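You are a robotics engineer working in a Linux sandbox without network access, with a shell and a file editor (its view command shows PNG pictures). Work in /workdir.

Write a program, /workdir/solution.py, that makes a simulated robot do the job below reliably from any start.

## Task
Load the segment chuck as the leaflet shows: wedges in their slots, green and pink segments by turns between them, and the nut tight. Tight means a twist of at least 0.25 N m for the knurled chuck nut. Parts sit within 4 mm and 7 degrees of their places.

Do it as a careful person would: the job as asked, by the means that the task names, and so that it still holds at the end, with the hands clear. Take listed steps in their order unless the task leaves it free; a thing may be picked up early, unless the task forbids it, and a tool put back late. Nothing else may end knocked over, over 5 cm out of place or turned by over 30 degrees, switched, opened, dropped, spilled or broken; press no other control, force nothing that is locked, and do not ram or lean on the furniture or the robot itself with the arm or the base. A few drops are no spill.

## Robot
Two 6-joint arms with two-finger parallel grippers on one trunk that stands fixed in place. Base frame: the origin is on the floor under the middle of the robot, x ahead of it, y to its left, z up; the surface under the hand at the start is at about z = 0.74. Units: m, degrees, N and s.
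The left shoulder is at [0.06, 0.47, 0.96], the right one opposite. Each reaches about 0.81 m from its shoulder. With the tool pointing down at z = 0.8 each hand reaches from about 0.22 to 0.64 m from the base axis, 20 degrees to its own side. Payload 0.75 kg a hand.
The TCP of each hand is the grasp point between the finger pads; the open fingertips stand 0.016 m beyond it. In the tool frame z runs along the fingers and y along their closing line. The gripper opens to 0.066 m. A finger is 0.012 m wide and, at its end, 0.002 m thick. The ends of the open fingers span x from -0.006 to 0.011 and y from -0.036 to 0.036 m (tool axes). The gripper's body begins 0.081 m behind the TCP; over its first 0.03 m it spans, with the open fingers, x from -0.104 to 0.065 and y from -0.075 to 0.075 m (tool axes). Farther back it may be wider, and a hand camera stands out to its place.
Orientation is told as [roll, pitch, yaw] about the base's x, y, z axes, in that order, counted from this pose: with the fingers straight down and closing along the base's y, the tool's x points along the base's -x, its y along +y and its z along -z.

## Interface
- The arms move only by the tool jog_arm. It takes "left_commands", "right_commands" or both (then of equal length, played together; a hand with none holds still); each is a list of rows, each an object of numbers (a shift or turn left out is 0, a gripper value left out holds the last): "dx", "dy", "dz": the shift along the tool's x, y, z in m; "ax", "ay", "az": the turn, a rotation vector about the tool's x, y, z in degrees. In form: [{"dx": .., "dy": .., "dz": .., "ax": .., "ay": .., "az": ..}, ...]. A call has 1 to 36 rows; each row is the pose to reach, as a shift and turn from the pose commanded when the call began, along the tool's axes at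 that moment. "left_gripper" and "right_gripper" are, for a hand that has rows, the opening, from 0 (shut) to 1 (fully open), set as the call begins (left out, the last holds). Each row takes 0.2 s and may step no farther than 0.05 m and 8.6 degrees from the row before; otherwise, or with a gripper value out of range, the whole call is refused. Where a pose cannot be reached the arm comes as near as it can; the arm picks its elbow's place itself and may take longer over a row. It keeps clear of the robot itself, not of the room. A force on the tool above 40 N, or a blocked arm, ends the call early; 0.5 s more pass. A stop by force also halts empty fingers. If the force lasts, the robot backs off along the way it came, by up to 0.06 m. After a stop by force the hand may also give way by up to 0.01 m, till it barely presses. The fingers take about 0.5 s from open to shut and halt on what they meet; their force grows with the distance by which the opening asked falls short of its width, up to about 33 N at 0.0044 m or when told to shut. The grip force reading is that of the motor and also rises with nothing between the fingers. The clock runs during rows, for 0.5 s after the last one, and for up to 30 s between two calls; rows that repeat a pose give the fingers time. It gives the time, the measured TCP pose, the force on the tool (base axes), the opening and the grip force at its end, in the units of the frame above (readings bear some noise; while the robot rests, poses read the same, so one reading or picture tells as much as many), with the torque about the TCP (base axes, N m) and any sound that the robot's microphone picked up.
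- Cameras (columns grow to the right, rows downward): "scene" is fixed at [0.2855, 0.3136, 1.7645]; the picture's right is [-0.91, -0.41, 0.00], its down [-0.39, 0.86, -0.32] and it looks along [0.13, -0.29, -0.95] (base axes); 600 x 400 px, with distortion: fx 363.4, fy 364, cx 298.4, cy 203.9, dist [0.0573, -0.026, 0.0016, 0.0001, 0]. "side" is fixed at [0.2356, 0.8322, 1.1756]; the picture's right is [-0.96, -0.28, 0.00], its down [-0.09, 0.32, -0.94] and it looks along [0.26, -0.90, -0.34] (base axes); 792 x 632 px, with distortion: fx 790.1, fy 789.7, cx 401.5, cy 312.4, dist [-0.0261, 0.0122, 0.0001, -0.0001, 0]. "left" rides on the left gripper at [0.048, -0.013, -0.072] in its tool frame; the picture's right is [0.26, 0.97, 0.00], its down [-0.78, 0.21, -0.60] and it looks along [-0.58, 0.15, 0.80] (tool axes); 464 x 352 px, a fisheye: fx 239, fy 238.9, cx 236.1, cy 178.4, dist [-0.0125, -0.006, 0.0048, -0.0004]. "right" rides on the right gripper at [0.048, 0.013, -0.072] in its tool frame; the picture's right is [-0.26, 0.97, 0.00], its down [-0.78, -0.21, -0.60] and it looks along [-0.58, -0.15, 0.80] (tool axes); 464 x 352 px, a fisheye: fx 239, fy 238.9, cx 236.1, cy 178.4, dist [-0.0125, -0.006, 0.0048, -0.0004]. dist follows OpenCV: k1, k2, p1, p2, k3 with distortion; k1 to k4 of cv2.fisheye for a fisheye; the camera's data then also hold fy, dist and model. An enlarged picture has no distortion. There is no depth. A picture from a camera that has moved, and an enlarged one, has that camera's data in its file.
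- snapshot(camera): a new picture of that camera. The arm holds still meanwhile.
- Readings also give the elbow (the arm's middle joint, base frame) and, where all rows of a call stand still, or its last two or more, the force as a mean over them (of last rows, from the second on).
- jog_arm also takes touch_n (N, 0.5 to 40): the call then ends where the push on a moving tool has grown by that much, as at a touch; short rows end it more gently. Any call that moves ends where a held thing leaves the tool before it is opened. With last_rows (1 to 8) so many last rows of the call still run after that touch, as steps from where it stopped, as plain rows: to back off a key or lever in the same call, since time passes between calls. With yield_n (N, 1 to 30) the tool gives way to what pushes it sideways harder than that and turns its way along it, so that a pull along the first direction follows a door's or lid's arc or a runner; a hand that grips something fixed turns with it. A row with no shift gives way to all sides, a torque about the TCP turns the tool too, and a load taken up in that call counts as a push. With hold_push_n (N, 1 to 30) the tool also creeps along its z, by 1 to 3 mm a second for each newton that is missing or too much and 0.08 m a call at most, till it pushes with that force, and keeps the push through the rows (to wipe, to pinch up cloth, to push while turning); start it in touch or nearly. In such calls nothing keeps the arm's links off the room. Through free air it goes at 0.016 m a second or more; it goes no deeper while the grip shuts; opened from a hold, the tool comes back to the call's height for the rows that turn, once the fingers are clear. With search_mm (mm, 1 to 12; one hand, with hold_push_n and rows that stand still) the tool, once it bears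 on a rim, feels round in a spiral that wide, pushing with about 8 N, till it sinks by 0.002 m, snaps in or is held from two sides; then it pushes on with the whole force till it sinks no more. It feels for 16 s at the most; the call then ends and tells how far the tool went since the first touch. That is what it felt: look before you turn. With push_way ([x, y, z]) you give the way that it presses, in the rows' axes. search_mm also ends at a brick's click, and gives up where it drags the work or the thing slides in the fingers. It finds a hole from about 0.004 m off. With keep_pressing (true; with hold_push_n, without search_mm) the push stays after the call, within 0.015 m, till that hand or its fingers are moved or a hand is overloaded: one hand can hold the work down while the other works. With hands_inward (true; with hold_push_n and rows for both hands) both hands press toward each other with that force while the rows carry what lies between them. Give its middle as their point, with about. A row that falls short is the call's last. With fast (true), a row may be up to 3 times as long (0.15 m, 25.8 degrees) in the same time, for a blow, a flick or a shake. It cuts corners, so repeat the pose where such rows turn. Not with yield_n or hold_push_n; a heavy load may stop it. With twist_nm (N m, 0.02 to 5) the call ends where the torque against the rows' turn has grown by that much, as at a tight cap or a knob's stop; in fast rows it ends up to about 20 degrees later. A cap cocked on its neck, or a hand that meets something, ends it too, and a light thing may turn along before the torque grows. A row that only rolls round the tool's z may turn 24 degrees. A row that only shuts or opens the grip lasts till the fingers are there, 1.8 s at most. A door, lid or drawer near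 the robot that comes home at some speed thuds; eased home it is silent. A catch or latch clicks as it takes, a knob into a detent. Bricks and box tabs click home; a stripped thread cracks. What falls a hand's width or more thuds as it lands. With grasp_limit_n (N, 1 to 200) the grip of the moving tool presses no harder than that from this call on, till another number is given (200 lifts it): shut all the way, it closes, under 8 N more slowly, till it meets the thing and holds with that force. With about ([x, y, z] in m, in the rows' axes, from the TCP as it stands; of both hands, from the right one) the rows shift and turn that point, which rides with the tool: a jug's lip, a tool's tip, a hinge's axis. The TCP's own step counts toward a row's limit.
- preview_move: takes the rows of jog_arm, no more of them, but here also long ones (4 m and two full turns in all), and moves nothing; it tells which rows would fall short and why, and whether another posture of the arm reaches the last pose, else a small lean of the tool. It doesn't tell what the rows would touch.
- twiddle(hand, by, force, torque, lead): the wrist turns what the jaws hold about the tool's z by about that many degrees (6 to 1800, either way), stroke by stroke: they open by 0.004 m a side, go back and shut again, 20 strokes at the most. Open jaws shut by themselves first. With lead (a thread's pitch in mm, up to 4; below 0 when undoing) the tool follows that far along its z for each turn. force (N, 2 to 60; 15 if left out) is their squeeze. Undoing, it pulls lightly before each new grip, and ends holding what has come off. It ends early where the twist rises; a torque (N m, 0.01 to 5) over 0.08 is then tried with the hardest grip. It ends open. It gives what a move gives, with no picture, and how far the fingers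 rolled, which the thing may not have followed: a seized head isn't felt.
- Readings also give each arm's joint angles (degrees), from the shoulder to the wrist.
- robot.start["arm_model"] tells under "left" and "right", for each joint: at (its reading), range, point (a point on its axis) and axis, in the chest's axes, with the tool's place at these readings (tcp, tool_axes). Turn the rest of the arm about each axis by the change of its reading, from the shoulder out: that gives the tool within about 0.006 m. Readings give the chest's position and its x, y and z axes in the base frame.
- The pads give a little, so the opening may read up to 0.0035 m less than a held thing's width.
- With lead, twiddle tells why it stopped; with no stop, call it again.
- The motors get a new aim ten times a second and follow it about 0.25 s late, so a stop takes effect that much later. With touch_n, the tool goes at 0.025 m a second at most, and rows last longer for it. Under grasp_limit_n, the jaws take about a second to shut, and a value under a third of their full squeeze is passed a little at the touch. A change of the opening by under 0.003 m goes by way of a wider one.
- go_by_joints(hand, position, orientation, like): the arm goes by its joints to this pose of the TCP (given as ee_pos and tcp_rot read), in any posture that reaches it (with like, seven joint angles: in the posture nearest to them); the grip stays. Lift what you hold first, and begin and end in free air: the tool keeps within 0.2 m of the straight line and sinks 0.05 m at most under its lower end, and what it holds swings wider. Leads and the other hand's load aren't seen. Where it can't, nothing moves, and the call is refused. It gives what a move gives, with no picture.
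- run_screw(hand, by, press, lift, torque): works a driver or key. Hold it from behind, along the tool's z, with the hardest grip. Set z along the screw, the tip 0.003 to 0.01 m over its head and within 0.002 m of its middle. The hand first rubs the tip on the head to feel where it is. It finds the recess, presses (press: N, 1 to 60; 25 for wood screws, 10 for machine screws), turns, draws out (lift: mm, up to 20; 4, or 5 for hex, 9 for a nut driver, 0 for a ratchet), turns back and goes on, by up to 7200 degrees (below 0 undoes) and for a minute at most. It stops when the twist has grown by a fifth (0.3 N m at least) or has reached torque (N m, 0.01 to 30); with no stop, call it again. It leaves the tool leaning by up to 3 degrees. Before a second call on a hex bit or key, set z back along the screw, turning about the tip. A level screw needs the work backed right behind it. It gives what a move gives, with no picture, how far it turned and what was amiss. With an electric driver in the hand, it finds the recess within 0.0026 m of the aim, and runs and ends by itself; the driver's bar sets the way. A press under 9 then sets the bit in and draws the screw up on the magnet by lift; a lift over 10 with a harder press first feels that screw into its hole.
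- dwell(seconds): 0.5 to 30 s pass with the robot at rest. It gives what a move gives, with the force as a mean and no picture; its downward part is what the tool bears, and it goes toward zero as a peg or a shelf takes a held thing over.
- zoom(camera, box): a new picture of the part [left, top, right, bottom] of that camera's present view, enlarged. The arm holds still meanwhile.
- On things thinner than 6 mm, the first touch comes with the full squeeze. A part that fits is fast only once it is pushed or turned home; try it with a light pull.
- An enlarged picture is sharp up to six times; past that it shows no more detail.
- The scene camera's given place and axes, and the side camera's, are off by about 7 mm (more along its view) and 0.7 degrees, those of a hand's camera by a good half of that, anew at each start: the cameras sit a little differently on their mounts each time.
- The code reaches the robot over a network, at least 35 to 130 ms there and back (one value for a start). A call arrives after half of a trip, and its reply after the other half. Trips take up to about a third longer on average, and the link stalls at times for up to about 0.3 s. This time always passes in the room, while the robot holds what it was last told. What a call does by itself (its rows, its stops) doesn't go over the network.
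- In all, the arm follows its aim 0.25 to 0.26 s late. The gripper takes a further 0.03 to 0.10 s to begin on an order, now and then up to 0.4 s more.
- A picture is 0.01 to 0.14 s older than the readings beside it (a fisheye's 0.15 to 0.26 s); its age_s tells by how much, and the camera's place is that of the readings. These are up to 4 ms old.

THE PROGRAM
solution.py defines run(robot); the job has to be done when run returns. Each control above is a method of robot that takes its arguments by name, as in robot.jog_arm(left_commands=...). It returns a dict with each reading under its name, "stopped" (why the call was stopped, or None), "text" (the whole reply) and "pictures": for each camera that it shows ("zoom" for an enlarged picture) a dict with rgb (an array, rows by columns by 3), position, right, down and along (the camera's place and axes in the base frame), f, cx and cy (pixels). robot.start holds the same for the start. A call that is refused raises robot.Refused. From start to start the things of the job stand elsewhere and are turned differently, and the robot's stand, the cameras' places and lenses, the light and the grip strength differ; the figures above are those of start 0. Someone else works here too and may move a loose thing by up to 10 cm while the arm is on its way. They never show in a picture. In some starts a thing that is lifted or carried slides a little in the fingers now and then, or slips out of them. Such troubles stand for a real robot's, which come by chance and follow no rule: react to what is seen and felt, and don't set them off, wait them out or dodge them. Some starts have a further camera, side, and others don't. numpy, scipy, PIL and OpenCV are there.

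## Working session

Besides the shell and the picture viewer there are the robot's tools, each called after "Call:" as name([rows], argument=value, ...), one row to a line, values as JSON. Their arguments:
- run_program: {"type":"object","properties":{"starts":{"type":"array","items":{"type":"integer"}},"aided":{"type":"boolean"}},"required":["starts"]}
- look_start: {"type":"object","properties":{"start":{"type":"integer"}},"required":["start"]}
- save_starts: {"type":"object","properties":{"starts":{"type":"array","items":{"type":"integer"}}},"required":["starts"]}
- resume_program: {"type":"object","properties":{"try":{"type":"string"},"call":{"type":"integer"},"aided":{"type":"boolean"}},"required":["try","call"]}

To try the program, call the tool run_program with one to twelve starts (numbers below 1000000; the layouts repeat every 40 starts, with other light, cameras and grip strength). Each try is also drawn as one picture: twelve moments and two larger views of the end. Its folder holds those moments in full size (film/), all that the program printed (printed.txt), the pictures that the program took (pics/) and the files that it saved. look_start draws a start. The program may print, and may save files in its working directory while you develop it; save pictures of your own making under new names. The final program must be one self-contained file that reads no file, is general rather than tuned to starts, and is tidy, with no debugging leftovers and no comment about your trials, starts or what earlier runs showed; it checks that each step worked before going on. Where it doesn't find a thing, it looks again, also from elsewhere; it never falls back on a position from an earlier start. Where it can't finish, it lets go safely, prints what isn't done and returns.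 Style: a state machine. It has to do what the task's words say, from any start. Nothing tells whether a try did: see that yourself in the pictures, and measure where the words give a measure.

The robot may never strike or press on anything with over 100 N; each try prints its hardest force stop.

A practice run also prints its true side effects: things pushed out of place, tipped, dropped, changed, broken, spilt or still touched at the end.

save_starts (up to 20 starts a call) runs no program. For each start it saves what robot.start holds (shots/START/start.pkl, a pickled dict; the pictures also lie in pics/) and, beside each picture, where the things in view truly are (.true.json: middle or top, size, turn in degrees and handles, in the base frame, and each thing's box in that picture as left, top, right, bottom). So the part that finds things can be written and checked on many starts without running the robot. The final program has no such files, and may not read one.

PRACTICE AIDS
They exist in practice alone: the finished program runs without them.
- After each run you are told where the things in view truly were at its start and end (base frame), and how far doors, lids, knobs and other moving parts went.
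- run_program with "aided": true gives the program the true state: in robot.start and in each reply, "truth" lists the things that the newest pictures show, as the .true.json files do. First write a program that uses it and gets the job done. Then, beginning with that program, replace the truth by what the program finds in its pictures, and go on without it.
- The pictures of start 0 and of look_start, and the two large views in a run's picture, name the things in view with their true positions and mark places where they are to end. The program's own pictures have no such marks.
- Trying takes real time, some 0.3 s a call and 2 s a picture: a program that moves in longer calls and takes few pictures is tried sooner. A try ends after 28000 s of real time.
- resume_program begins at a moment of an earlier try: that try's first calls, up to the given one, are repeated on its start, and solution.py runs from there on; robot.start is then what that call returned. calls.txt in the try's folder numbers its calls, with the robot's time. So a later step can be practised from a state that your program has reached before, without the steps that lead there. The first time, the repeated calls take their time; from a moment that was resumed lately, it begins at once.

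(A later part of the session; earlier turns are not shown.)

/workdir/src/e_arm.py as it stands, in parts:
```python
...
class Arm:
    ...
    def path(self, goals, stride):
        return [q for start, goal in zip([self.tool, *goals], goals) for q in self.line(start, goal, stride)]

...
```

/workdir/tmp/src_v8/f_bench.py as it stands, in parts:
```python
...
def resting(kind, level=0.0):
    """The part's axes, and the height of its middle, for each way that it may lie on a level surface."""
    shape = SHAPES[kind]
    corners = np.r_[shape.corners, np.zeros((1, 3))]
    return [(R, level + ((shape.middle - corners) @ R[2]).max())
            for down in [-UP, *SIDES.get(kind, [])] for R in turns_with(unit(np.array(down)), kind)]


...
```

Call:
run_program(starts=[324,325,326,327,328,329,330,331,332,333,334,335], aided=true)

```text
start 324: the program ran to its end; ended at 884 s after 553 calls; force stops 0; side effects: none; picture: runs/033_start324/film.png
truly, at the start (base frame, m): chuck body middle [0.453, 0.017, 0.787], turned -88.0 degrees; brass wedge middle [0.49, -0.136, 0.755], turned -15.0 degrees; coarse grinding segment middle [0.526, 0.189, 0.782], turned 168.0 degrees; brass wedge middle [0.546, -0.292, 0.755], turned -14.0 degrees; fine grinding segment middle [0.424, 0.179, 0.782], turned 67.0 degrees; brass wedge middle [0.508, -0.366, 0.755], turned -25.0 degrees; coarse grinding segment middle [0.594, 0.265, 0.782], turned 173.0 degrees; brass wedge middle [0.53, -0.209, 0.755], turned -13.0 degrees; fine grinding segment middle [0.336, 0.166, 0.782], turned -122.0 degrees; brass wedge middle [0.295, -0.208, 0.755], turned -33.0 degrees; coarse grinding segment middle [0.586, 0.399, 0.782], turned 154.0 degrees; brass wedge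 middle [0.424, -0.377, 0.755], turned 153.0 degrees; fine grinding segment middle [0.506, 0.35, 0.782], turned 109.0 degrees; clamp plate middle [0.275, -0.003, 0.753], turned -1.0 degrees; thrust collar middle [0.339, -0.448, 0.744], turned -142.0 degrees; knurled chuck nut middle [0.417, -0.217, 0.749], turned 26.0 degrees
truly, at the end (base frame, m): chuck body middle [0.352, -0.022, 0.787], turned -95.0 degrees; brass wedge middle [0.41, 0.005, 0.771], turned 25.0 degrees; coarse grinding segment middle [0.32, 0.048, 0.798], turned 115.0 degrees; brass wedge middle [0.3, 0.015, 0.771], turned 145.0 degrees; fine grinding segment middle [0.397, 0.04, 0.798], turned 55.0 degrees; brass wedge middle [0.405, -0.059, 0.771], turned -34.0 degrees; coarse grinding segment middle [0.308, -0.086, 0.798], turned -125.0 degrees; brass wedge middle [0.358, 0.041, 0.771], turned 85.0 degrees; fine grinding segment middle [0.386, -0.092, 0.798], turned -65.0 degrees; brass wedge middle [0.347, -0.085, 0.771], turned -95.0 degrees; coarse grinding segment middle [0.429, -0.029, 0.798], turned -5.0 degrees; brass wedge middle [0.295, -0.049, 0.771], turned -154.0 degrees; fine grinding segment middle [0.275, -0.017, 0.798], turned 175.0 degrees; clamp plate middle [0.352, -0.023, 0.799], turned -139.0 degrees; thrust collar middle [0.352, -0.022, 0.816], turned 43.0 degrees; knurled chuck nut middle [0.352, -0.022, 0.83], turned 69.0 degrees
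Done: the nut is tight at 0.48 N m.; END pgpgpg [1.8 1. ] ok;

start 325: the program ran to its end; ended at 1226 s after 769 calls; force stops 0; side effects: none; picture: runs/033_start325/film.png
truly, at the start (base frame, m): chuck body middle [0.477, -0.065, 0.787], turned 116.0 degrees; brass wedge middle [0.638, -0.234, 0.755], turned 13.0 degrees; coarse grinding segment middle [0.606, 0.129, 0.782], turned -157.0 degrees; brass wedge middle [0.616, -0.307, 0.755], turned -14.0 degrees; fine grinding segment middle [0.477, 0.14, 0.782], turned -175.0 degrees; brass wedge middle [0.536, -0.295, 0.755], turned -28.0 degrees; coarse grinding segment middle [0.604, 0.223, 0.782], turned -17.0 degrees; brass wedge middle [0.471, -0.233, 0.755], turned 6.0 degrees; fine grinding segment middle [0.539, 0.224, 0.782], turned 174.0 degrees; brass wedge middle [0.452, -0.349, 0.755], turned 8.0 degrees; coarse grinding segment middle [0.6, 0.34, 0.782], turned 167.0 degrees; brass wedge middle [0.495, -0.443, 0.755], turned -17.0 degrees; fine grinding segment middle [0.463, 0.363, 0.782], turned 178.0 degrees; clamp plate middle [0.369, 0.194, 0.753], turned -163.0 degrees; thrust collar middle [0.366, -0.283, 0.744], turned 105.0 degrees; knurled chuck nut middle [0.309, -0.336, 0.749], turned 88.0 degrees
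truly, at the end (base frame, m): chuck body middle [0.349, -0.001, 0.787], turned 119.0 degrees; brass wedge middle [0.383, 0.054, 0.771], turned 58.0 degrees; coarse grinding segment middle [0.348, -0.078, 0.798], turned -92.0 degrees; brass wedge middle [0.414, -0.003, 0.771], turned -3.0 degrees; fine grinding segment middle [0.281, -0.038, 0.798], turned -151.0 degrees; brass wedge middle [0.316, -0.055, 0.771], turned -122.0 degrees; coarse grinding segment middle [0.418, 0.035, 0.798], turned 29.0 degrees; brass wedge middle [0.319, 0.055, 0.771], turned 119.0 degrees; fine grinding segment middle [0.351, 0.076, 0.798], turned 89.0 degrees; brass wedge middle [0.286, 0.001, 0.771], turned 179.0 degrees; coarse grinding segment middle [0.284, 0.039, 0.798], turned 148.0 degrees; brass wedge middle [0.38, -0.057, 0.771], turned -62.0 degrees; fine grinding segment middle [0.415, -0.042, 0.798], turned -31.0 degrees; clamp plate middle [0.35, -0.002, 0.799], turned -116.0 degrees; thrust collar middle [0.349, 0.0, 0.816], turned 31.0 degrees; knurled chuck nut middle [0.349, -0.001, 0.83], turned 155.0 degrees
Done: the nut is tight at 0.44 N m.; END gpgpgp [2. 2.] ok;

start 326: the program ran to its end; ended at 1061 s after 643 calls; force stops 0; side effects: none; picture: runs/033_start326/film.png
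truly, at the start (base frame, m): chuck body middle [0.369, 0.055, 0.787], turned 82.0 degrees; brass wedge middle [0.544, -0.106, 0.755], turned -60.0 degrees; coarse grinding segment middle [0.509, 0.254, 0.782], turned -160.0 degrees; brass wedge middle [0.49, -0.234, 0.755], turned -48.0 degrees; fine grinding segment middle [0.405, 0.225, 0.782], turned -158.0 degrees; brass wedge middle [0.541, -0.327, 0.755], turned 25.0 degrees; coarse grinding segment middle [0.519, 0.34, 0.782], turned -168.0 degrees; brass wedge middle [0.408, -0.152, 0.755], turned -10.0 degrees; fine grinding segment middle [0.457, 0.339, 0.782], turned 30.0 degrees; brass wedge middle [0.396, -0.214, 0.755], turned -22.0 degrees; coarse grinding segment middle [0.507, 0.437, 0.782], turned -88.0 degrees; brass wedge middle [0.372, -0.319, 0.755], turned -47.0 degrees; fine grinding segment middle [0.408, 0.47, 0.782], turned -149.0 degrees; clamp plate middle [0.289, 0.333, 0.753], turned -66.0 degrees; thrust collar middle [0.486, -0.121, 0.744], turned 169.0 degrees; knurled chuck nut middle [0.269, -0.135, 0.749], turned 129.0 degrees
truly, at the end (base frame, m): chuck body middle [0.347, 0.007, 0.787], turned 83.0 degrees; brass wedge middle [0.406, 0.031, 0.771], turned 22.0 degrees; coarse grinding segment middle [0.3, -0.055, 0.798], turned -127.0 degrees; brass wedge middle [0.398, -0.032, 0.771], turned -37.0 degrees; fine grinding segment middle [0.271, 0.016, 0.798], turned 172.0 degrees; brass wedge middle [0.296, 0.046, 0.771], turned 143.0 degrees; coarse grinding segment middle [0.424, -0.003, 0.798], turned -8.0 degrees; brass wedge middle [0.356, 0.07, 0.771], turned 83.0 degrees; fine grinding segment middle [0.376, -0.064, 0.798], turned -67.0 degrees; brass wedge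 middle [0.338, -0.057, 0.771], turned -97.0 degrees; coarse grinding segment middle [0.317, 0.078, 0.798], turned 113.0 degrees; brass wedge middle [0.288, -0.017, 0.771], turned -158.0 degrees; fine grinding segment middle [0.395, 0.067, 0.798], turned 52.0 degrees; clamp plate middle [0.347, 0.006, 0.799], turned 44.0 degrees; thrust collar middle [0.347, 0.007, 0.816], turned 173.0 degrees; knurled chuck nut middle [0.347, 0.007, 0.83], turned -73.0 degrees
Done: the nut is tight at 0.38 N m.; END gpgpgp [2.3 1. ] ok;

start 327: the program ran to its end; ended at 872 s after 524 calls; force stops 0; side effects: none; picture: runs/033_start327/film.png
truly, at the start (base frame, m): chuck body middle [0.506, -0.036, 0.787], turned 18.0 degrees; brass wedge middle [0.598, -0.251, 0.755], turned -10.0 degrees; coarse grinding segment middle [0.65, 0.144, 0.782], turned -155.0 degrees; brass wedge middle [0.58, -0.337, 0.755], turned 10.0 degrees; fine grinding segment middle [0.335, 0.021, 0.782], turned 176.0 degrees; brass wedge middle [0.668, -0.372, 0.755], turned 13.0 degrees; coarse grinding segment middle [0.552, 0.251, 0.782], turned 147.0 degrees; brass wedge middle [0.397, -0.239, 0.755], turned 86.0 degrees; fine grinding segment middle [0.484, 0.182, 0.782], turned 175.0 degrees; brass wedge middle [0.503, -0.199, 0.755], turned 7.0 degrees; coarse grinding segment middle [0.638, 0.271, 0.782], turned -165.0 degrees; brass wedge middle [0.599, -0.441, 0.755], turned 97.0 degrees; fine grinding segment middle [0.44, 0.349, 0.782], turned 111.0 degrees; clamp plate middle [0.342, 0.212, 0.753], turned 137.0 degrees; thrust collar middle [0.33, -0.192, 0.744], turned 57.0 degrees; knurled chuck nut middle [0.292, -0.295, 0.749], turned 106.0 degrees
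truly, at the end (base frame, m): chuck body middle [0.366, 0.008, 0.787], turned 22.0 degrees; brass wedge middle [0.375, 0.072, 0.771], turned 82.0 degrees; coarse grinding segment middle [0.338, 0.08, 0.798], turned 111.0 degrees; brass wedge middle [0.417, -0.031, 0.771], turned -37.0 degrees; fine grinding segment middle [0.396, -0.063, 0.798], turned -68.0 degrees; brass wedge middle [0.316, 0.048, 0.771], turned 141.0 degrees; coarse grinding segment middle [0.443, -0.003, 0.798], turned -8.0 degrees; brass wedge middle [0.357, -0.055, 0.771], turned -97.0 degrees; fine grinding segment middle [0.29, 0.018, 0.798], turned 172.0 degrees; brass wedge middle [0.426, 0.031, 0.771], turned 22.0 degrees; coarse grinding segment middle [0.319, -0.054, 0.798], turned -128.0 degrees; brass wedge middle [0.307, -0.016, 0.771], turned -158.0 degrees; fine grinding segment middle [0.414, 0.068, 0.798], turned 52.0 degrees; clamp plate middle [0.365, 0.008, 0.799], turned 37.0 degrees; thrust collar middle [0.366, 0.009, 0.816], turned -13.0 degrees; knurled chuck nut middle [0.366, 0.008, 0.83], turned 70.0 degrees
Done: the nut is tight at 0.43 N m.; END pgpgpg [1.3 1. ] ok;

start 328: the program ran to its end; ended at 1032 s after 648 calls; force stops 0; side effects: none; picture: runs/033_start328/film.png
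truly, at the start (base frame, m): chuck body middle [0.4, -0.14, 0.787], turned 106.0 degrees; brass wedge middle [0.549, -0.32, 0.755], turned -1.0 degrees; coarse grinding segment middle [0.556, -0.021, 0.782], turned 173.0 degrees; brass wedge middle [0.539, -0.409, 0.755], turned 9.0 degrees; fine grinding segment middle [0.458, 0.04, 0.782], turned -165.0 degrees; brass wedge middle [0.555, -0.478, 0.755], turned -4.0 degrees; coarse grinding segment middle [0.581, 0.07, 0.782], turned -136.0 degrees; brass wedge middle [0.401, -0.344, 0.755], turned 122.0 degrees; fine grinding segment middle [0.495, 0.124, 0.782], turned -178.0 degrees; brass wedge middle [0.475, -0.342, 0.755], turned -34.0 degrees; coarse grinding segment middle [0.543, 0.174, 0.782], turned -180.0 degrees; brass wedge middle [0.448, -0.422, 0.755], turned 5.0 degrees; fine grinding segment middle [0.461, 0.262, 0.782], turned -161.0 degrees; clamp plate middle [0.354, 0.093, 0.753], turned 0.0 degrees; thrust collar middle [0.329, -0.443, 0.744], turned 46.0 degrees; knurled chuck nut middle [0.441, -0.49, 0.749], turned 147.0 degrees
truly, at the end (base frame, m): chuck body middle [0.353, -0.078, 0.787], turned 106.0 degrees; brass wedge middle [0.398, -0.032, 0.771], turned 46.0 degrees; coarse grinding segment middle [0.334, -0.154, 0.798], turned -104.0 degrees; brass wedge middle [0.415, -0.093, 0.771], turned -13.0 degrees; fine grinding segment middle [0.409, -0.131, 0.798], turned -44.0 degrees; brass wedge middle [0.335, -0.016, 0.771], turned 106.0 degrees; coarse grinding segment middle [0.427, -0.057, 0.798], turned 16.0 degrees; brass wedge middle [0.37, -0.139, 0.771], turned -74.0 degrees; fine grinding segment middle [0.278, -0.101, 0.798], turned -164.0 degrees; brass wedge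 middle [0.308, -0.124, 0.771], turned -133.0 degrees; coarse grinding segment middle [0.298, -0.023, 0.798], turned 136.0 degrees; brass wedge middle [0.291, -0.062, 0.771], turned 166.0 degrees; fine grinding segment middle [0.372, -0.004, 0.798], turned 76.0 degrees; clamp plate middle [0.353, -0.079, 0.799], turned 32.0 degrees; thrust collar middle [0.352, -0.078, 0.816], turned -137.0 degrees; knurled chuck nut middle [0.353, -0.078, 0.83], turned 20.0 degrees
hing left the tool; the comm; Trouble: the fingers did not get round the pink.; Trouble: the nut did not take the thread.; Done: the nut is tight at 0.48 N m.; END gpgpgp [1.7 1. ] BAD green:1mm/180;

start 329: the program ran to its end; ended at 835 s after 509 calls; force stops 0; side effects: none; picture: runs/033_start329/film.png
truly, at the start (base frame, m): chuck body middle [0.489, -0.153, 0.787], turned 106.0 degrees; brass wedge middle [0.597, -0.328, 0.755], turned 20.0 degrees; coarse grinding segment middle [0.572, 0.021, 0.782], turned 165.0 degrees; brass wedge middle [0.574, -0.394, 0.755], turned 116.0 degrees; fine grinding segment middle [0.438, 0.03, 0.782], turned -174.0 degrees; brass wedge middle [0.616, -0.48, 0.755], turned -10.0 degrees; coarse grinding segment middle [0.615, 0.14, 0.782], turned -163.0 degrees; brass wedge middle [0.418, -0.328, 0.755], turned -37.0 degrees; fine grinding segment middle [0.511, 0.037, 0.782], turned 0.0 degrees; brass wedge middle [0.452, -0.407, 0.755], turned -1.0 degrees; coarse grinding segment middle [0.535, 0.137, 0.782], turned -147.0 degrees; brass wedge middle [0.534, -0.519, 0.755], turned -28.0 degrees; fine grinding segment middle [0.342, 0.231, 0.782], turned 172.0 degrees; clamp plate middle [0.329, 0.088, 0.753], turned 119.0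 degrees; thrust collar middle [0.683, -0.373, 0.744], turned 137.0 degrees; knurled chuck nut middle [0.294, -0.412, 0.749], turned 37.0 degrees
truly, at the end (base frame, m): chuck body middle [0.382, -0.118, 0.787], turned 104.0 degrees; brass wedge middle [0.366, -0.056, 0.771], turned 104.0 degrees; coarse grinding segment middle [0.402, -0.043, 0.798], turned 73.0 degrees; brass wedge middle [0.336, -0.162, 0.771], turned -135.0 degrees; fine grinding segment middle [0.36, -0.192, 0.798], turned -106.0 degrees; brass wedge middle [0.428, -0.073, 0.771], turned 45.0 degrees; coarse grinding segment middle [0.437, -0.173, 0.798], turned -46.0 degrees; brass wedge middle [0.444, -0.135, 0.771], turned -16.0 degrees; fine grinding segment middle [0.457, -0.097, 0.798], turned 14.0 degrees; brass wedge middle [0.397, -0.179, 0.771], turned -76.0 degrees; coarse grinding segment middle [0.307, -0.138, 0.798], turned -166.0 degrees; brass wedge middle [0.321, -0.1, 0.771], turned 164.0 degrees; fine grinding segment middle [0.329, -0.063, 0.798], turned 134.0 degrees; clamp plate middle [0.382, -0.117, 0.799], turned 56.0 degrees; thrust collar middle [0.383, -0.117, 0.816], turned -147.0 degrees; knurled chuck nut middle [0.382, -0.118, 0.83], turned 10.0 degrees
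Done: the nut is tight at 0.39 N m.; END pgpgpg [2.3 1. ] ok;

start 330: the program ran to its end; ended at 1143 s after 702 calls; force stops 0; side effects: none; picture: runs/033_start330/film.png
truly, at the start (base frame, m): chuck body middle [0.516, -0.074, 0.787], turned 88.0 degrees; brass wedge middle [0.638, -0.224, 0.755], turned -29.0 degrees; coarse grinding segment middle [0.632, 0.09, 0.782], turned -174.0 degrees; brass wedge middle [0.623, -0.297, 0.755], turned 11.0 degrees; fine grinding segment middle [0.509, 0.129, 0.782], turned 27.0 degrees; brass wedge middle [0.723, -0.355, 0.755], turned -5.0 degrees; coarse grinding segment middle [0.642, 0.241, 0.782], turned -177.0 degrees; brass wedge middle [0.438, -0.237, 0.755], turned 5.0 degrees; fine grinding segment middle [0.415, 0.252, 0.782], turned -175.0 degrees; brass wedge middle [0.565, -0.235, 0.755], turned -22.0 degrees; coarse grinding segment middle [0.747, 0.209, 0.782], turned 165.0 degrees; brass wedge middle [0.623, -0.376, 0.755], turned -28.0 degrees; fine grinding segment middle [0.475, 0.365, 0.782], turned -154.0 degrees; clamp plate middle [0.368, 0.133, 0.753], turned 73.0 degrees; thrust collar middle [0.362, -0.063, 0.744], turned 143.0 degrees; knurled chuck nut middle [0.446, -0.319, 0.749], turned 83.0 degrees
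truly, at the end (base frame, m): chuck body middle [0.386, -0.037, 0.787], turned 88.0 degrees; brass wedge middle [0.443, -0.007, 0.771], turned 29.0 degrees; coarse grinding segment middle [0.428, 0.028, 0.798], turned 58.0 degrees; brass wedge middle [0.441, -0.07, 0.771], turned -31.0 degrees; fine grinding segment middle [0.463, -0.039, 0.798], turned -1.0 degrees; brass wedge middle [0.389, 0.028, 0.771], turned 88.0 degrees; coarse grinding segment middle [0.31, -0.036, 0.798], turned 178.0 degrees; brass wedge middle [0.385, -0.1, 0.771], turned -92.0 degrees; fine grinding segment middle [0.349, 0.03, 0.798], turned 118.0 degrees; brass wedge middle [0.332, -0.004, 0.771], turned 148.0 degrees; coarse grinding segment middle [0.424, -0.104, 0.798], turned -62.0 degrees; brass wedge middle [0.33, -0.067, 0.771], turned -152.0 degrees; fine grinding segment middle [0.347, -0.103, 0.798], turned -122.0 degrees; clamp plate middle [0.386, -0.037, 0.799], turned 76.0 degrees; thrust collar middle [0.386, -0.036, 0.816], turned 90.0 degrees; knurled chuck nut middle [0.386, -0.037, 0.83], turned -110.0 degrees
arm stopped in row 10 (left hand): the held thing left the tool; the com; Trouble: the collar slipped out of the fingers.; Done: the nut is tight at 0.44 N m.; END pgpgpg [2.2 1. ] BAD green:1mm/180;

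start 331: the program ran to its end; ended at 992 s after 628 calls; force stops 0; side effects: none; picture: runs/033_start331/film.png
truly, at the start (base frame, m): chuck body middle [0.512, -0.032, 0.787], turned -176.0 degrees; brass wedge middle [0.615, -0.236, 0.755], turned -22.0 degrees; coarse grinding segment middle [0.627, 0.143, 0.782], turned 173.0 degrees; brass wedge middle [0.556, -0.34, 0.755], turned -11.0 degrees; fine grinding segment middle [0.402, 0.171, 0.782], turned -162.0 degrees; brass wedge middle [0.547, -0.439, 0.755], turned 19.0 degrees; coarse grinding segment middle [0.524, 0.176, 0.782], turned -88.0 degrees; brass wedge middle [0.37, -0.205, 0.755], turned -167.0 degrees; fine grinding segment middle [0.379, 0.258, 0.782], turned -156.0 degrees; brass wedge middle [0.455, -0.341, 0.755], turned -32.0 degrees; coarse grinding segment middle [0.633, 0.235, 0.782], turned 136.0 degrees; brass wedge middle [0.399, -0.431, 0.755], turned 17.0 degrees; fine grinding segment middle [0.456, 0.373, 0.782], turned 153.0 degrees; clamp plate middle [0.301, 0.01, 0.753], turned 88.0 degrees; thrust collar middle [0.32, -0.428, 0.744], turned 11.0 degrees; knurled chuck nut middle [0.493, -0.213, 0.749], turned 102.0 degrees
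truly, at the end (base frame, m): chuck body middle [0.355, 0.004, 0.787], turned -172.0 degrees; brass wedge middle [0.418, 0.013, 0.771], turned 8.0 degrees; coarse grinding segment middle [0.344, 0.081, 0.798], turned 98.0 degrees; brass wedge middle [0.315, 0.054, 0.771], turned 128.0 degrees; fine grinding segment middle [0.283, 0.032, 0.798], turned 158.0 degrees; brass wedge middle [0.38, 0.063, 0.771], turned 68.0 degrees; coarse grinding segment middle [0.294, -0.044, 0.798], turned -143.0 degrees; brass wedge middle [0.33, -0.055, 0.771], turned -113.0 degrees; fine grinding segment middle [0.366, -0.073, 0.798], turned -82.0 degrees; brass wedge middle [0.394, -0.047, 0.771], turned -52.0 degrees; coarse grinding segment middle [0.426, -0.027, 0.798], turned -23.0 degrees; brass wedge middle [0.292, -0.005, 0.771], turned -172.0 degrees; fine grinding segment middle [0.416, 0.051, 0.798], turned 38.0 degrees; clamp plate middle [0.355, 0.003, 0.799], turned 174.0 degrees; thrust collar middle [0.354, 0.004, 0.816], turned -161.0 degrees; knurled chuck nut middle [0.355, 0.004, 0.83], turned -169.0 degrees
Done: the nut is tight at 0.45 N m.; END gpgpgp [2.1 1. ] ok;

start 332: the program ran to its end; ended at 865 s after 539 calls; force stops 0; side effects: none; picture: runs/033_start332/film.png
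truly, at the start (base frame, m): chuck body middle [0.482, 0.037, 0.787], turned 109.0 degrees; brass wedge middle [0.559, -0.168, 0.755], turned -4.0 degrees; coarse grinding segment middle [0.561, 0.232, 0.782], turned -176.0 degrees; brass wedge middle [0.557, -0.238, 0.755], turned 10.0 degrees; fine grinding segment middle [0.346, 0.215, 0.782], turned -161.0 degrees; brass wedge middle [0.626, -0.257, 0.755], turned 0.0 degrees; coarse grinding segment middle [0.603, 0.333, 0.782], turned -170.0 degrees; brass wedge middle [0.463, -0.148, 0.755], turned 1.0 degrees; fine grinding segment middle [0.54, 0.347, 0.782], turned 156.0 degrees; brass wedge middle [0.439, -0.235, 0.755], turned -159.0 degrees; coarse grinding segment middle [0.678, 0.346, 0.782], turned 166.0 degrees; brass wedge middle [0.501, -0.301, 0.755], turned 57.0 degrees; fine grinding segment middle [0.566, 0.481, 0.782], turned -169.0 degrees; clamp plate middle [0.322, 0.334, 0.753], turned 91.0 degrees; thrust collar middle [0.336, -0.302, 0.744], turned 56.0 degrees; knurled chuck nut middle [0.311, -0.24, 0.749], turned 104.0 degrees
truly, at the end (base frame, m): chuck body middle [0.342, -0.006, 0.787], turned 107.0 degrees; brass wedge middle [0.405, -0.019, 0.771], turned -12.0 degrees; coarse grinding segment middle [0.326, -0.081, 0.798], turned -103.0 degrees; brass wedge middle [0.28, 0.009, 0.771], turned 168.0 degrees; fine grinding segment middle [0.399, -0.058, 0.798], turned -43.0 degrees; brass wedge middle [0.323, 0.056, 0.771], turned 107.0 degrees; coarse grinding segment middle [0.417, 0.018, 0.798], turned 17.0 degrees; brass wedge middle [0.386, 0.041, 0.771], turned 47.0 degrees; fine grinding segment middle [0.36, 0.069, 0.798], turned 77.0 degrees; brass wedge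 middle [0.299, -0.053, 0.771], turned -132.0 degrees; coarse grinding segment middle [0.286, 0.047, 0.798], turned 138.0 degrees; brass wedge middle [0.361, -0.067, 0.771], turned -73.0 degrees; fine grinding segment middle [0.269, -0.03, 0.798], turned -163.0 degrees; clamp plate middle [0.342, -0.006, 0.799], turned -61.0 degrees; thrust collar middle [0.343, -0.005, 0.816], turned -118.0 degrees; knurled chuck nut middle [0.342, -0.006, 0.83], turned 175.0 degrees
Trouble: the wedge does not show as it should.; Done: the nut is tight at 0.45 N m.; END gpgpgp [1.7 1. ] ok;

start 333: the program ran to its end; ended at 824 s after 514 calls; force stops 0; side effects: none; picture: runs/033_start333/film.png
truly, at the start (base frame, m): chuck body middle [0.435, 0.004, 0.787], turned 168.0 degrees; brass wedge middle [0.484, -0.206, 0.755], turned -3.0 degrees; coarse grinding segment middle [0.535, 0.192, 0.782], turned -159.0 degrees; brass wedge middle [0.525, -0.29, 0.755], turned -25.0 degrees; fine grinding segment middle [0.392, 0.214, 0.782], turned 148.0 degrees; brass wedge middle [0.594, -0.357, 0.755], turned 24.0 degrees; coarse grinding segment middle [0.62, 0.281, 0.782], turned -169.0 degrees; brass wedge middle [0.313, -0.179, 0.755], turned 6.0 degrees; fine grinding segment middle [0.457, 0.301, 0.782], turned 7.0 degrees; brass wedge middle [0.449, -0.283, 0.755], turned -50.0 degrees; coarse grinding segment middle [0.621, 0.37, 0.782], turned -164.0 degrees; brass wedge middle [0.374, -0.24, 0.755], turned 30.0 degrees; fine grinding segment middle [0.405, 0.428, 0.782], turned 176.0 degrees; clamp plate middle [0.277, 0.328, 0.753], turned -108.0 degrees; thrust collar middle [0.571, -0.189, 0.744], turned -178.0 degrees; knurled chuck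 nut middle [0.339, -0.35, 0.749], turned 79.0 degrees
truly, at the end (base frame, m): chuck body middle [0.356, -0.005, 0.787], turned 169.0 degrees; brass wedge middle [0.335, 0.056, 0.771], turned 110.0 degrees; coarse grinding segment middle [0.429, 0.02, 0.798], turned 20.0 degrees; brass wedge middle [0.419, -0.017, 0.771], turned -10.0 degrees; fine grinding segment middle [0.283, -0.031, 0.798], turned -161.0 degrees; brass wedge middle [0.398, 0.043, 0.771], turned 49.0 degrees; coarse grinding segment middle [0.342, -0.081, 0.798], turned -101.0 degrees; brass wedge middle [0.377, -0.065, 0.771], turned -70.0 degrees; fine grinding segment middle [0.415, -0.054, 0.798], turned -40.0 degrees; brass wedge middle [0.314, -0.053, 0.771], turned -131.0 degrees; coarse grinding segment middle [0.298, 0.045, 0.798], turned 139.0 degrees; brass wedge middle [0.294, 0.007, 0.771], turned 170.0 degrees; fine grinding segment middle [0.371, 0.07, 0.798], turned 79.0 degrees; clamp plate middle [0.356, -0.005, 0.799], turned 0.0 degrees; thrust collar middle [0.356, -0.004, 0.816], turned -158.0 degrees; knurled chuck nut middle [0.356, -0.005, 0.83], turned -9.0 degrees
Done: the nut is tight at 0.47 N m.; END pgpgpg [1.9 1. ] ok;

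start 334: the program ran to its end; ended at 878 s after 536 calls; force stops 0; side effects: none; picture: runs/033_start334/film.png
truly, at the start (base frame, m): chuck body middle [0.412, -0.091, 0.787], turned -86.0 degrees; brass wedge middle [0.487, -0.286, 0.755], turned -33.0 degrees; coarse grinding segment middle [0.476, 0.088, 0.782], turned 167.0 degrees; brass wedge middle [0.618, -0.333, 0.755], turned -14.0 degrees; fine grinding segment middle [0.323, 0.102, 0.782], turned -158.0 degrees; brass wedge middle [0.544, -0.43, 0.755], turned 25.0 degrees; coarse grinding segment middle [0.525, 0.2, 0.782], turned -162.0 degrees; brass wedge middle [0.366, -0.258, 0.755], turned -136.0 degrees; fine grinding segment middle [0.409, 0.09, 0.782], turned 152.0 degrees; brass wedge middle [0.436, -0.351, 0.755], turned -28.0 degrees; coarse grinding segment middle [0.533, 0.313, 0.782], turned -147.0 degrees; brass wedge middle [0.39, -0.482, 0.755], turned -2.0 degrees; fine grinding segment middle [0.445, 0.322, 0.782], turned 176.0 degrees; clamp plate middle [0.323, 0.277, 0.753], turned -70.0 degrees; thrust collar middle [0.309, -0.444, 0.744], turned -65.0 degrees; knurled chuck nut middle [0.325, -0.358, 0.749], turned 34.0 degrees
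truly, at the end (base frame, m): chuck body middle [0.35, -0.055, 0.787], turned -84.0 degrees; brass wedge middle [0.299, -0.092, 0.771], turned -144.0 degrees; coarse grinding segment middle [0.319, -0.126, 0.798], turned -115.0 degrees; brass wedge middle [0.403, -0.018, 0.771], turned 35.0 degrees; fine grinding segment middle [0.395, -0.118, 0.798], turned -54.0 degrees; brass wedge middle [0.344, 0.009, 0.771], turned 96.0 degrees; coarse grinding segment middle [0.306, 0.008, 0.798], turned 126.0 degrees; brass wedge middle [0.409, -0.082, 0.771], turned -24.0 degrees; fine grinding segment middle [0.273, -0.064, 0.798], turned -174.0 degrees; brass wedge middle [0.292, -0.029, 0.771], turned 155.0 degrees; coarse grinding segment middle [0.427, -0.049, 0.798], turned 6.0 degrees; brass wedge middle [0.356, -0.119, 0.771], turned -85.0 degrees; fine grinding segment middle [0.383, 0.014, 0.798], turned 66.0 degrees; clamp plate middle [0.35, -0.056, 0.799], turned -1.0 degrees; thrust collar middle [0.35, -0.055, 0.816], turned -174.0 degrees; knurled chuck nut middle [0.35, -0.055, 0.83], turned -68.0 degrees
Done: the nut is tight at 0.44 N m.; END pgpgpg [2.3 1. ] ok;

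start 335: the program ran to its end; ended at 1145 s after 697 calls; force stops 0; side effects: none; picture: runs/033_start335/film.png
truly, at the start (base frame, m): chuck body middle [0.443, -0.002, 0.787], turned -96.0 degrees; brass wedge middle [0.53, -0.194, 0.755], turned 76.0 degrees; coarse grinding segment middle [0.511, 0.184, 0.782], turned -153.0 degrees; brass wedge middle [0.594, -0.196, 0.755], turned 30.0 degrees; fine grinding segment middle [0.43, 0.167, 0.782], turned 165.0 degrees; brass wedge middle [0.478, -0.397, 0.755], turned -15.0 degrees; coarse grinding segment middle [0.574, 0.275, 0.782], turned -170.0 degrees; brass wedge middle [0.4, -0.157, 0.755], turned 11.0 degrees; fine grinding segment middle [0.403, 0.269, 0.782], turned -97.0 degrees; brass wedge middle [0.502, -0.3, 0.755], turned 17.0 degrees; coarse grinding segment middle [0.54, 0.424, 0.782], turned -105.0 degrees; brass wedge middle [0.424, -0.283, 0.755], turned 14.0 degrees; fine grinding segment middle [0.396, 0.41, 0.782], turned -164.0 degrees; clamp plate middle [0.275, 0.207, 0.753], turned -96.0 degrees; thrust collar middle [0.28, -0.312, 0.744], turned 54.0 degrees; knurled chuck nut middle [0.348, -0.336, 0.749], turned 142.0 degrees
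truly, at the end (base frame, m): chuck body middle [0.348, -0.014, 0.787], turned -99.0 degrees; brass wedge middle [0.358, 0.05, 0.771], turned 81.0 degrees; coarse grinding segment middle [0.32, 0.058, 0.798], turned 111.0 degrees; brass wedge middle [0.408, 0.009, 0.771], turned 20.0 degrees; fine grinding segment middle [0.271, -0.002, 0.798], turned 171.0 degrees; brass wedge middle [0.288, -0.036, 0.771], turned -159.0 degrees; coarse grinding segment middle [0.424, -0.026, 0.798], turned -9.0 degrees; brass wedge middle [0.338, -0.076, 0.771], turned -99.0 degrees; fine grinding segment middle [0.377, -0.086, 0.798], turned -68.0 degrees; brass wedge middle [0.298, 0.027, 0.771], turned 141.0 degrees; coarse grinding segment middle [0.298, -0.074, 0.798], turned -130.0 degrees; brass wedge middle [0.398, -0.053, 0.771], turned -39.0 degrees; fine grinding segment middle [0.398, 0.046, 0.798], turned 50.0 degrees; clamp plate middle [0.348, -0.014, 0.799], turned 8.0 degrees; thrust collar middle [0.348, -0.013, 0.816], turned -28.0 degrees; knurled chuck nut middle [0.348, -0.014, 0.83], turned -31.0 degrees
 thing left the tool; the com; Trouble: the left arm stopped in row 10 (left hand): the held thing left the tool; the com; Done: the nut is tight at 0.39 N m.; END pgpgpg [1.3 1. ] BAD green:1mm/180;
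```

```bash
cd /workdir; for s in 328 330 335; do echo "#### $s"; grep -E "^(==|Trouble|  found|  truth \[)" runs/033_start$s/out.txt | grep -v -E "== (plan|search|survey|recover|turn_nut|tighten|calibrate)" | sed 's/np.float64//g; s/array//; s/ unsure.*//' | cut -c1-170 | grep -B2 -A9 "left the tool" | head -34; done; python3 - <<'E'
import pickle
L=pickle.load(open('/workdir/runs/033_start328/log.pkl','rb'))
for n,k,r in L:
    T=r.get('truth');T=T['things'] if isinstance(T,dict) else T
    x=[t for t in T or [] if t.get('tilt',0)>70]
    if x: print(x[0]);break
E
```

```text
#### 328
== take t=414.7 c276 ('left', 'green', ([0.58, 0.07]), None, 'lean', 24, 'w', (0.026), 'cost', (18.0))
== set_down t=433.7 c285 
Trouble: the left arm stopped in row 9 (left hand): the held thing left the tool; the commanded pose is now the measured one.
  found 6 [] missing {'green': 1} hints [[0.65, 0.07]]
  found 1 [('green', [0.653, 0.078, 0.753], 90, True)] missing {} hints []
  truth [('green', [0.656, 0.08, 0.753], 90)]
== take t=460.2 c304 ('left', 'green', ([0.7 , 0.07]), None, 'lean', 50, 'w', (0.064), 'cost', (33.2))
== set_down t=475.8 c314 
== take t=491.5 c323 ('left', 'green', ([0.57, 0.33]), ('pocket', 0), 'lean', 24, 'w', (0.026), 'cost', (4.3))
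== seat t=511.6 c334 
== take t=539.1 c350 ('left', 'pink', ([0.46, 0.26]), ('pocket', 1), 'lean', 8, 'w', (0.026), 'cost', (2.4))
== seat t=555.4 c359 
#### 330
== take t=433.9 c267 ('left', 'green', ([0.64, 0.07]), ('pocket', 1), 'lean', 41, 'w', (0.064), 'cost', (21.5))
== seat t=459.6 c280 
Trouble: the left arm stopped in row 10 (left hand): the held thing left the tool; the commanded pose is now the measured one.
  found 7 [] missing {'green': 1} hints [[0.66, 0.04]]
  found 1 [('green', [0.667, 0.035, 0.753], 90, True)] missing {} hints []
  truth [('green', [0.659, 0.052, 0.753], 90)]
== take t=490.0 c300 ('left', 'green', ([0.7, 0. ]), None, 'lean', 50, 'w', (0.064), 'cost', (31.7))
== set_down t=505.6 c309 
== take t=522.9 c319 ('left', 'green', ([0.57, 0.24]), ('pocket', 1), 'lean', 16, 'w', (0.026), 'cost', (2.6))
== seat t=536.8 c327 
== take t=570.4 c354 ('left', 'green', ([0.76, 0.19]), None, 'lean', 49, 'w', (0.064), 'cost', (45.5))
== set_down t=588.0 c366 
#### 335
== take t=536.1 c340 ('left', 'green', ([0.57, 0.28]), ('pocket', 4), 'lean', 16, 'w', (0.026), 'cost', (3.0))
== seat t=551.1 c350 
Trouble: the left arm stopped in row 10 (left hand): the held thing left the tool; the commanded pose is now the measured one.
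  found 7 [] missing {'green': 1} hints [[0.61, 0.33]]
  found 1 [('green', [0.612, 0.336, 0.752], 90, True)] missing {} hints []
  truth [('green', [0.609, 0.328, 0.753], 90)]
== take t=578.0 c369 ('left', 'green', ([0.63, 0.38]), None, 'lean', 34, 'w', (0.064), 'cost', (30.5))
== set_down t=594.3 c378 
== take t=616.7 c389 ('left', 'green', ([0.54, 0.43]), ('pocket', 4), 'lean', 16, 'w', (0.026), 'cost', (3.0))
== seat t=633.0 c398 
== take t=656.1 c412 ('left', 'green', ([0.54, 0.33]), ('pocket', 0), 'lean', 24, 'w', (0.026), 'cost', (4.1))
== seat t=670.4 c421 
--
== take t=843.3 c534 ('left', 'plate', ([0.28, 0.21]), ('plate', 0), 'lean', 8, 'w', (0.038), 'cost', (2.2))
== seat t=866.9 c543 
Trouble: the left arm stopped in row 10 (left hand): the held thing left the tool; the commanded pose is now the measured one.
  found 3 [] missing {} hints []
== take t=883.4 c559 ('left', 'plate', ([0.28, 0.21]), ('plate', 0), 'lean', 8, 'w', (0.038), 'cost', (2.3))
== seat t=905.7 c569 
== take t=928.0 c583 ('right', 'collar', ([ 0.29, -0.3 ]), ('collar', 0), 'lean', 16, 'w', (0.03), 'cost', (2.3))
== seat t=952.1 c594 
== take t=972.0 c608 ('right', 'nut', ([ 0.35, -0.32]), ('nut', 0), 'lean', 0, 'w', (0.0424), 'cost', (2.7))
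== seat t=986.3 c616 
== start_nut t=1005.0 c625 
== finish t=1128.6 c682 
{'name': 'coarse grinding segment', 'centre': [0.656, 0.08, 0.753], 'size': [0.026, 0.064, 0.085], 'yaw': -95.0, 'tilt': 90, 'foot_top_z': [0.74, 0.766]}
```

```bash
cd /workdir && cp -r src tmp/src_v9 && grep -n "def resting" -B2 -A18 src/*.py | cut -d- -f3- | cut -c1-140; grep -n "resting(" src/*.py; sed -n 44,56p src/f_bench.py; ls runs/033_start3{28,30,35}/states | grep -E "recover|:" | tr '\n' ' '; cat dev/r1.py
```

```text
src/f_bench.py:35:def resting(kind, level=0.0):
    """The part's axes, and the height of its middle, for each way that it may lie on a level surface."""
    shape = SHAPES[kind]
    corners = np.r_[shape.corners, np.zeros((1, 3))]
    return [(R, level + ((shape.middle - corners) @ R[2]).max())
            for down in [-UP, *SIDES.get(kind, [])] for R in turns_with(unit(np.array(down)), kind)]


class Bench:
    """What is known of the table and of the things on it."""

    def __init__(self):
        self.chuck = None
        self.leaflet = None
        self.edge = None      # x of the table's near edge
        self.loose = []
        self.seated = {}
        self.lane = []        # the chuck along the way that it is to be slid
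        self.mishaps = []     # tool poses at which something has gone wrong
src/f_bench.py:35:def resting(kind, level=0.0):
src/h_plan.py:157:        lies = [pose(UP * height - R @ part.shape.middle, R) for R, height in resting(part.kind) if R[2, 2] < 0.9]
src/i_find.py:241:            trials = [(first.guesses(kind, seed, resting(kind)), SLIDING, 1.15)]
src/i_find.py:246:                           (first.guesses(kind, seed, resting(kind, LEVELS.get(kind, FLOOR))), SLIDING, 1.15),
    """What is known of the table and of the things on it."""

    def __init__(self):
        self.chuck = None
        self.leaflet = None
        self.edge = None      # x of the table's near edge
        self.loose = []
        self.seated = {}
        self.lane = []        # the chuck along the way that it is to be slid
        self.mishaps = []     # tool poses at which something has gone wrong

    def bodies(self, without=None):
        return [body for body in [self.chuck, *self.seated.values(), *self.loose] if body and body is not without]
runs/033_start328/states: 131_recover.pkl 286_recover.pkl 411_recover.pkl 536_recover.pkl runs/033_start330/states: 281_recover.pkl 577_recover.pkl runs/033_start335/states: 173_recover.pkl 273_recover.pkl 351_recover.pkl 544_recover.pkl RESUME={795:'/workdir/runs/026_start267/states/540_seat.pkl'}
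LIMIT=1100
_seat0=Job.seat;_X=dict(n=0)
def _seat1(s):
    global MOST_SWIVEL
    _X['n']+=1;MOST_SWIVEL=(0 if _X['n'] in(1,3) else 15)*DEG
    return _seat0(s)
Job.seat=_seat1
```

```bash
cd /workdir && sed -n 18,35p src/f_bench.py; python3 - <<'E'
import sys;sys.path.insert(0,'/workdir/dev')
from ld import *
for k in ('wedge','green','plate','collar','nut'): print(k,len(resting(k)),sum(R[2,2]<.9 for R,h in resting(k)))
E
```

```text
def round_pose(radius, angle):
    return pose(heading(angle) * radius + UP * FLOOR, rot(UP * angle))


PLACES = {("slot", k): Place(round_pose(0.0643, k * 60 * DEG), -0.004, 0.047, 0.0325, [STAR_TOP]) for k in range(6)}
PLACES.update({("pocket", k): Place(round_pose(0.0784, (k + 0.5) * 60 * DEG), 0.004, 0.056, 0.042,
                                    [RIM_TOP - MM, STAR_TOP]) for k in range(6)})
PLACES.update({(kind, 0): Place(pose(UP * z), 0.0, 0.110, 0.099, [STUD_TOP - MM]) for kind, z in LEVELS.items()})


def turns_with(down, kind):
    """The ways that a part may be turned with this direction of its own pointing down."""
    tilt = Rotation.align_vectors([-UP], [down])[0].as_matrix()
    alike = kind in ROUND and abs(down[2]) > 0.99
    return [rot(UP * yaw) @ tilt for yaw in ([0] if alike else np.arange(0, 360, 12) * DEG)]


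def resting(kind, level=0.0):
wedge 90 60
green 120 90
plate 1 0
collar 1 0
nut 1 0
```

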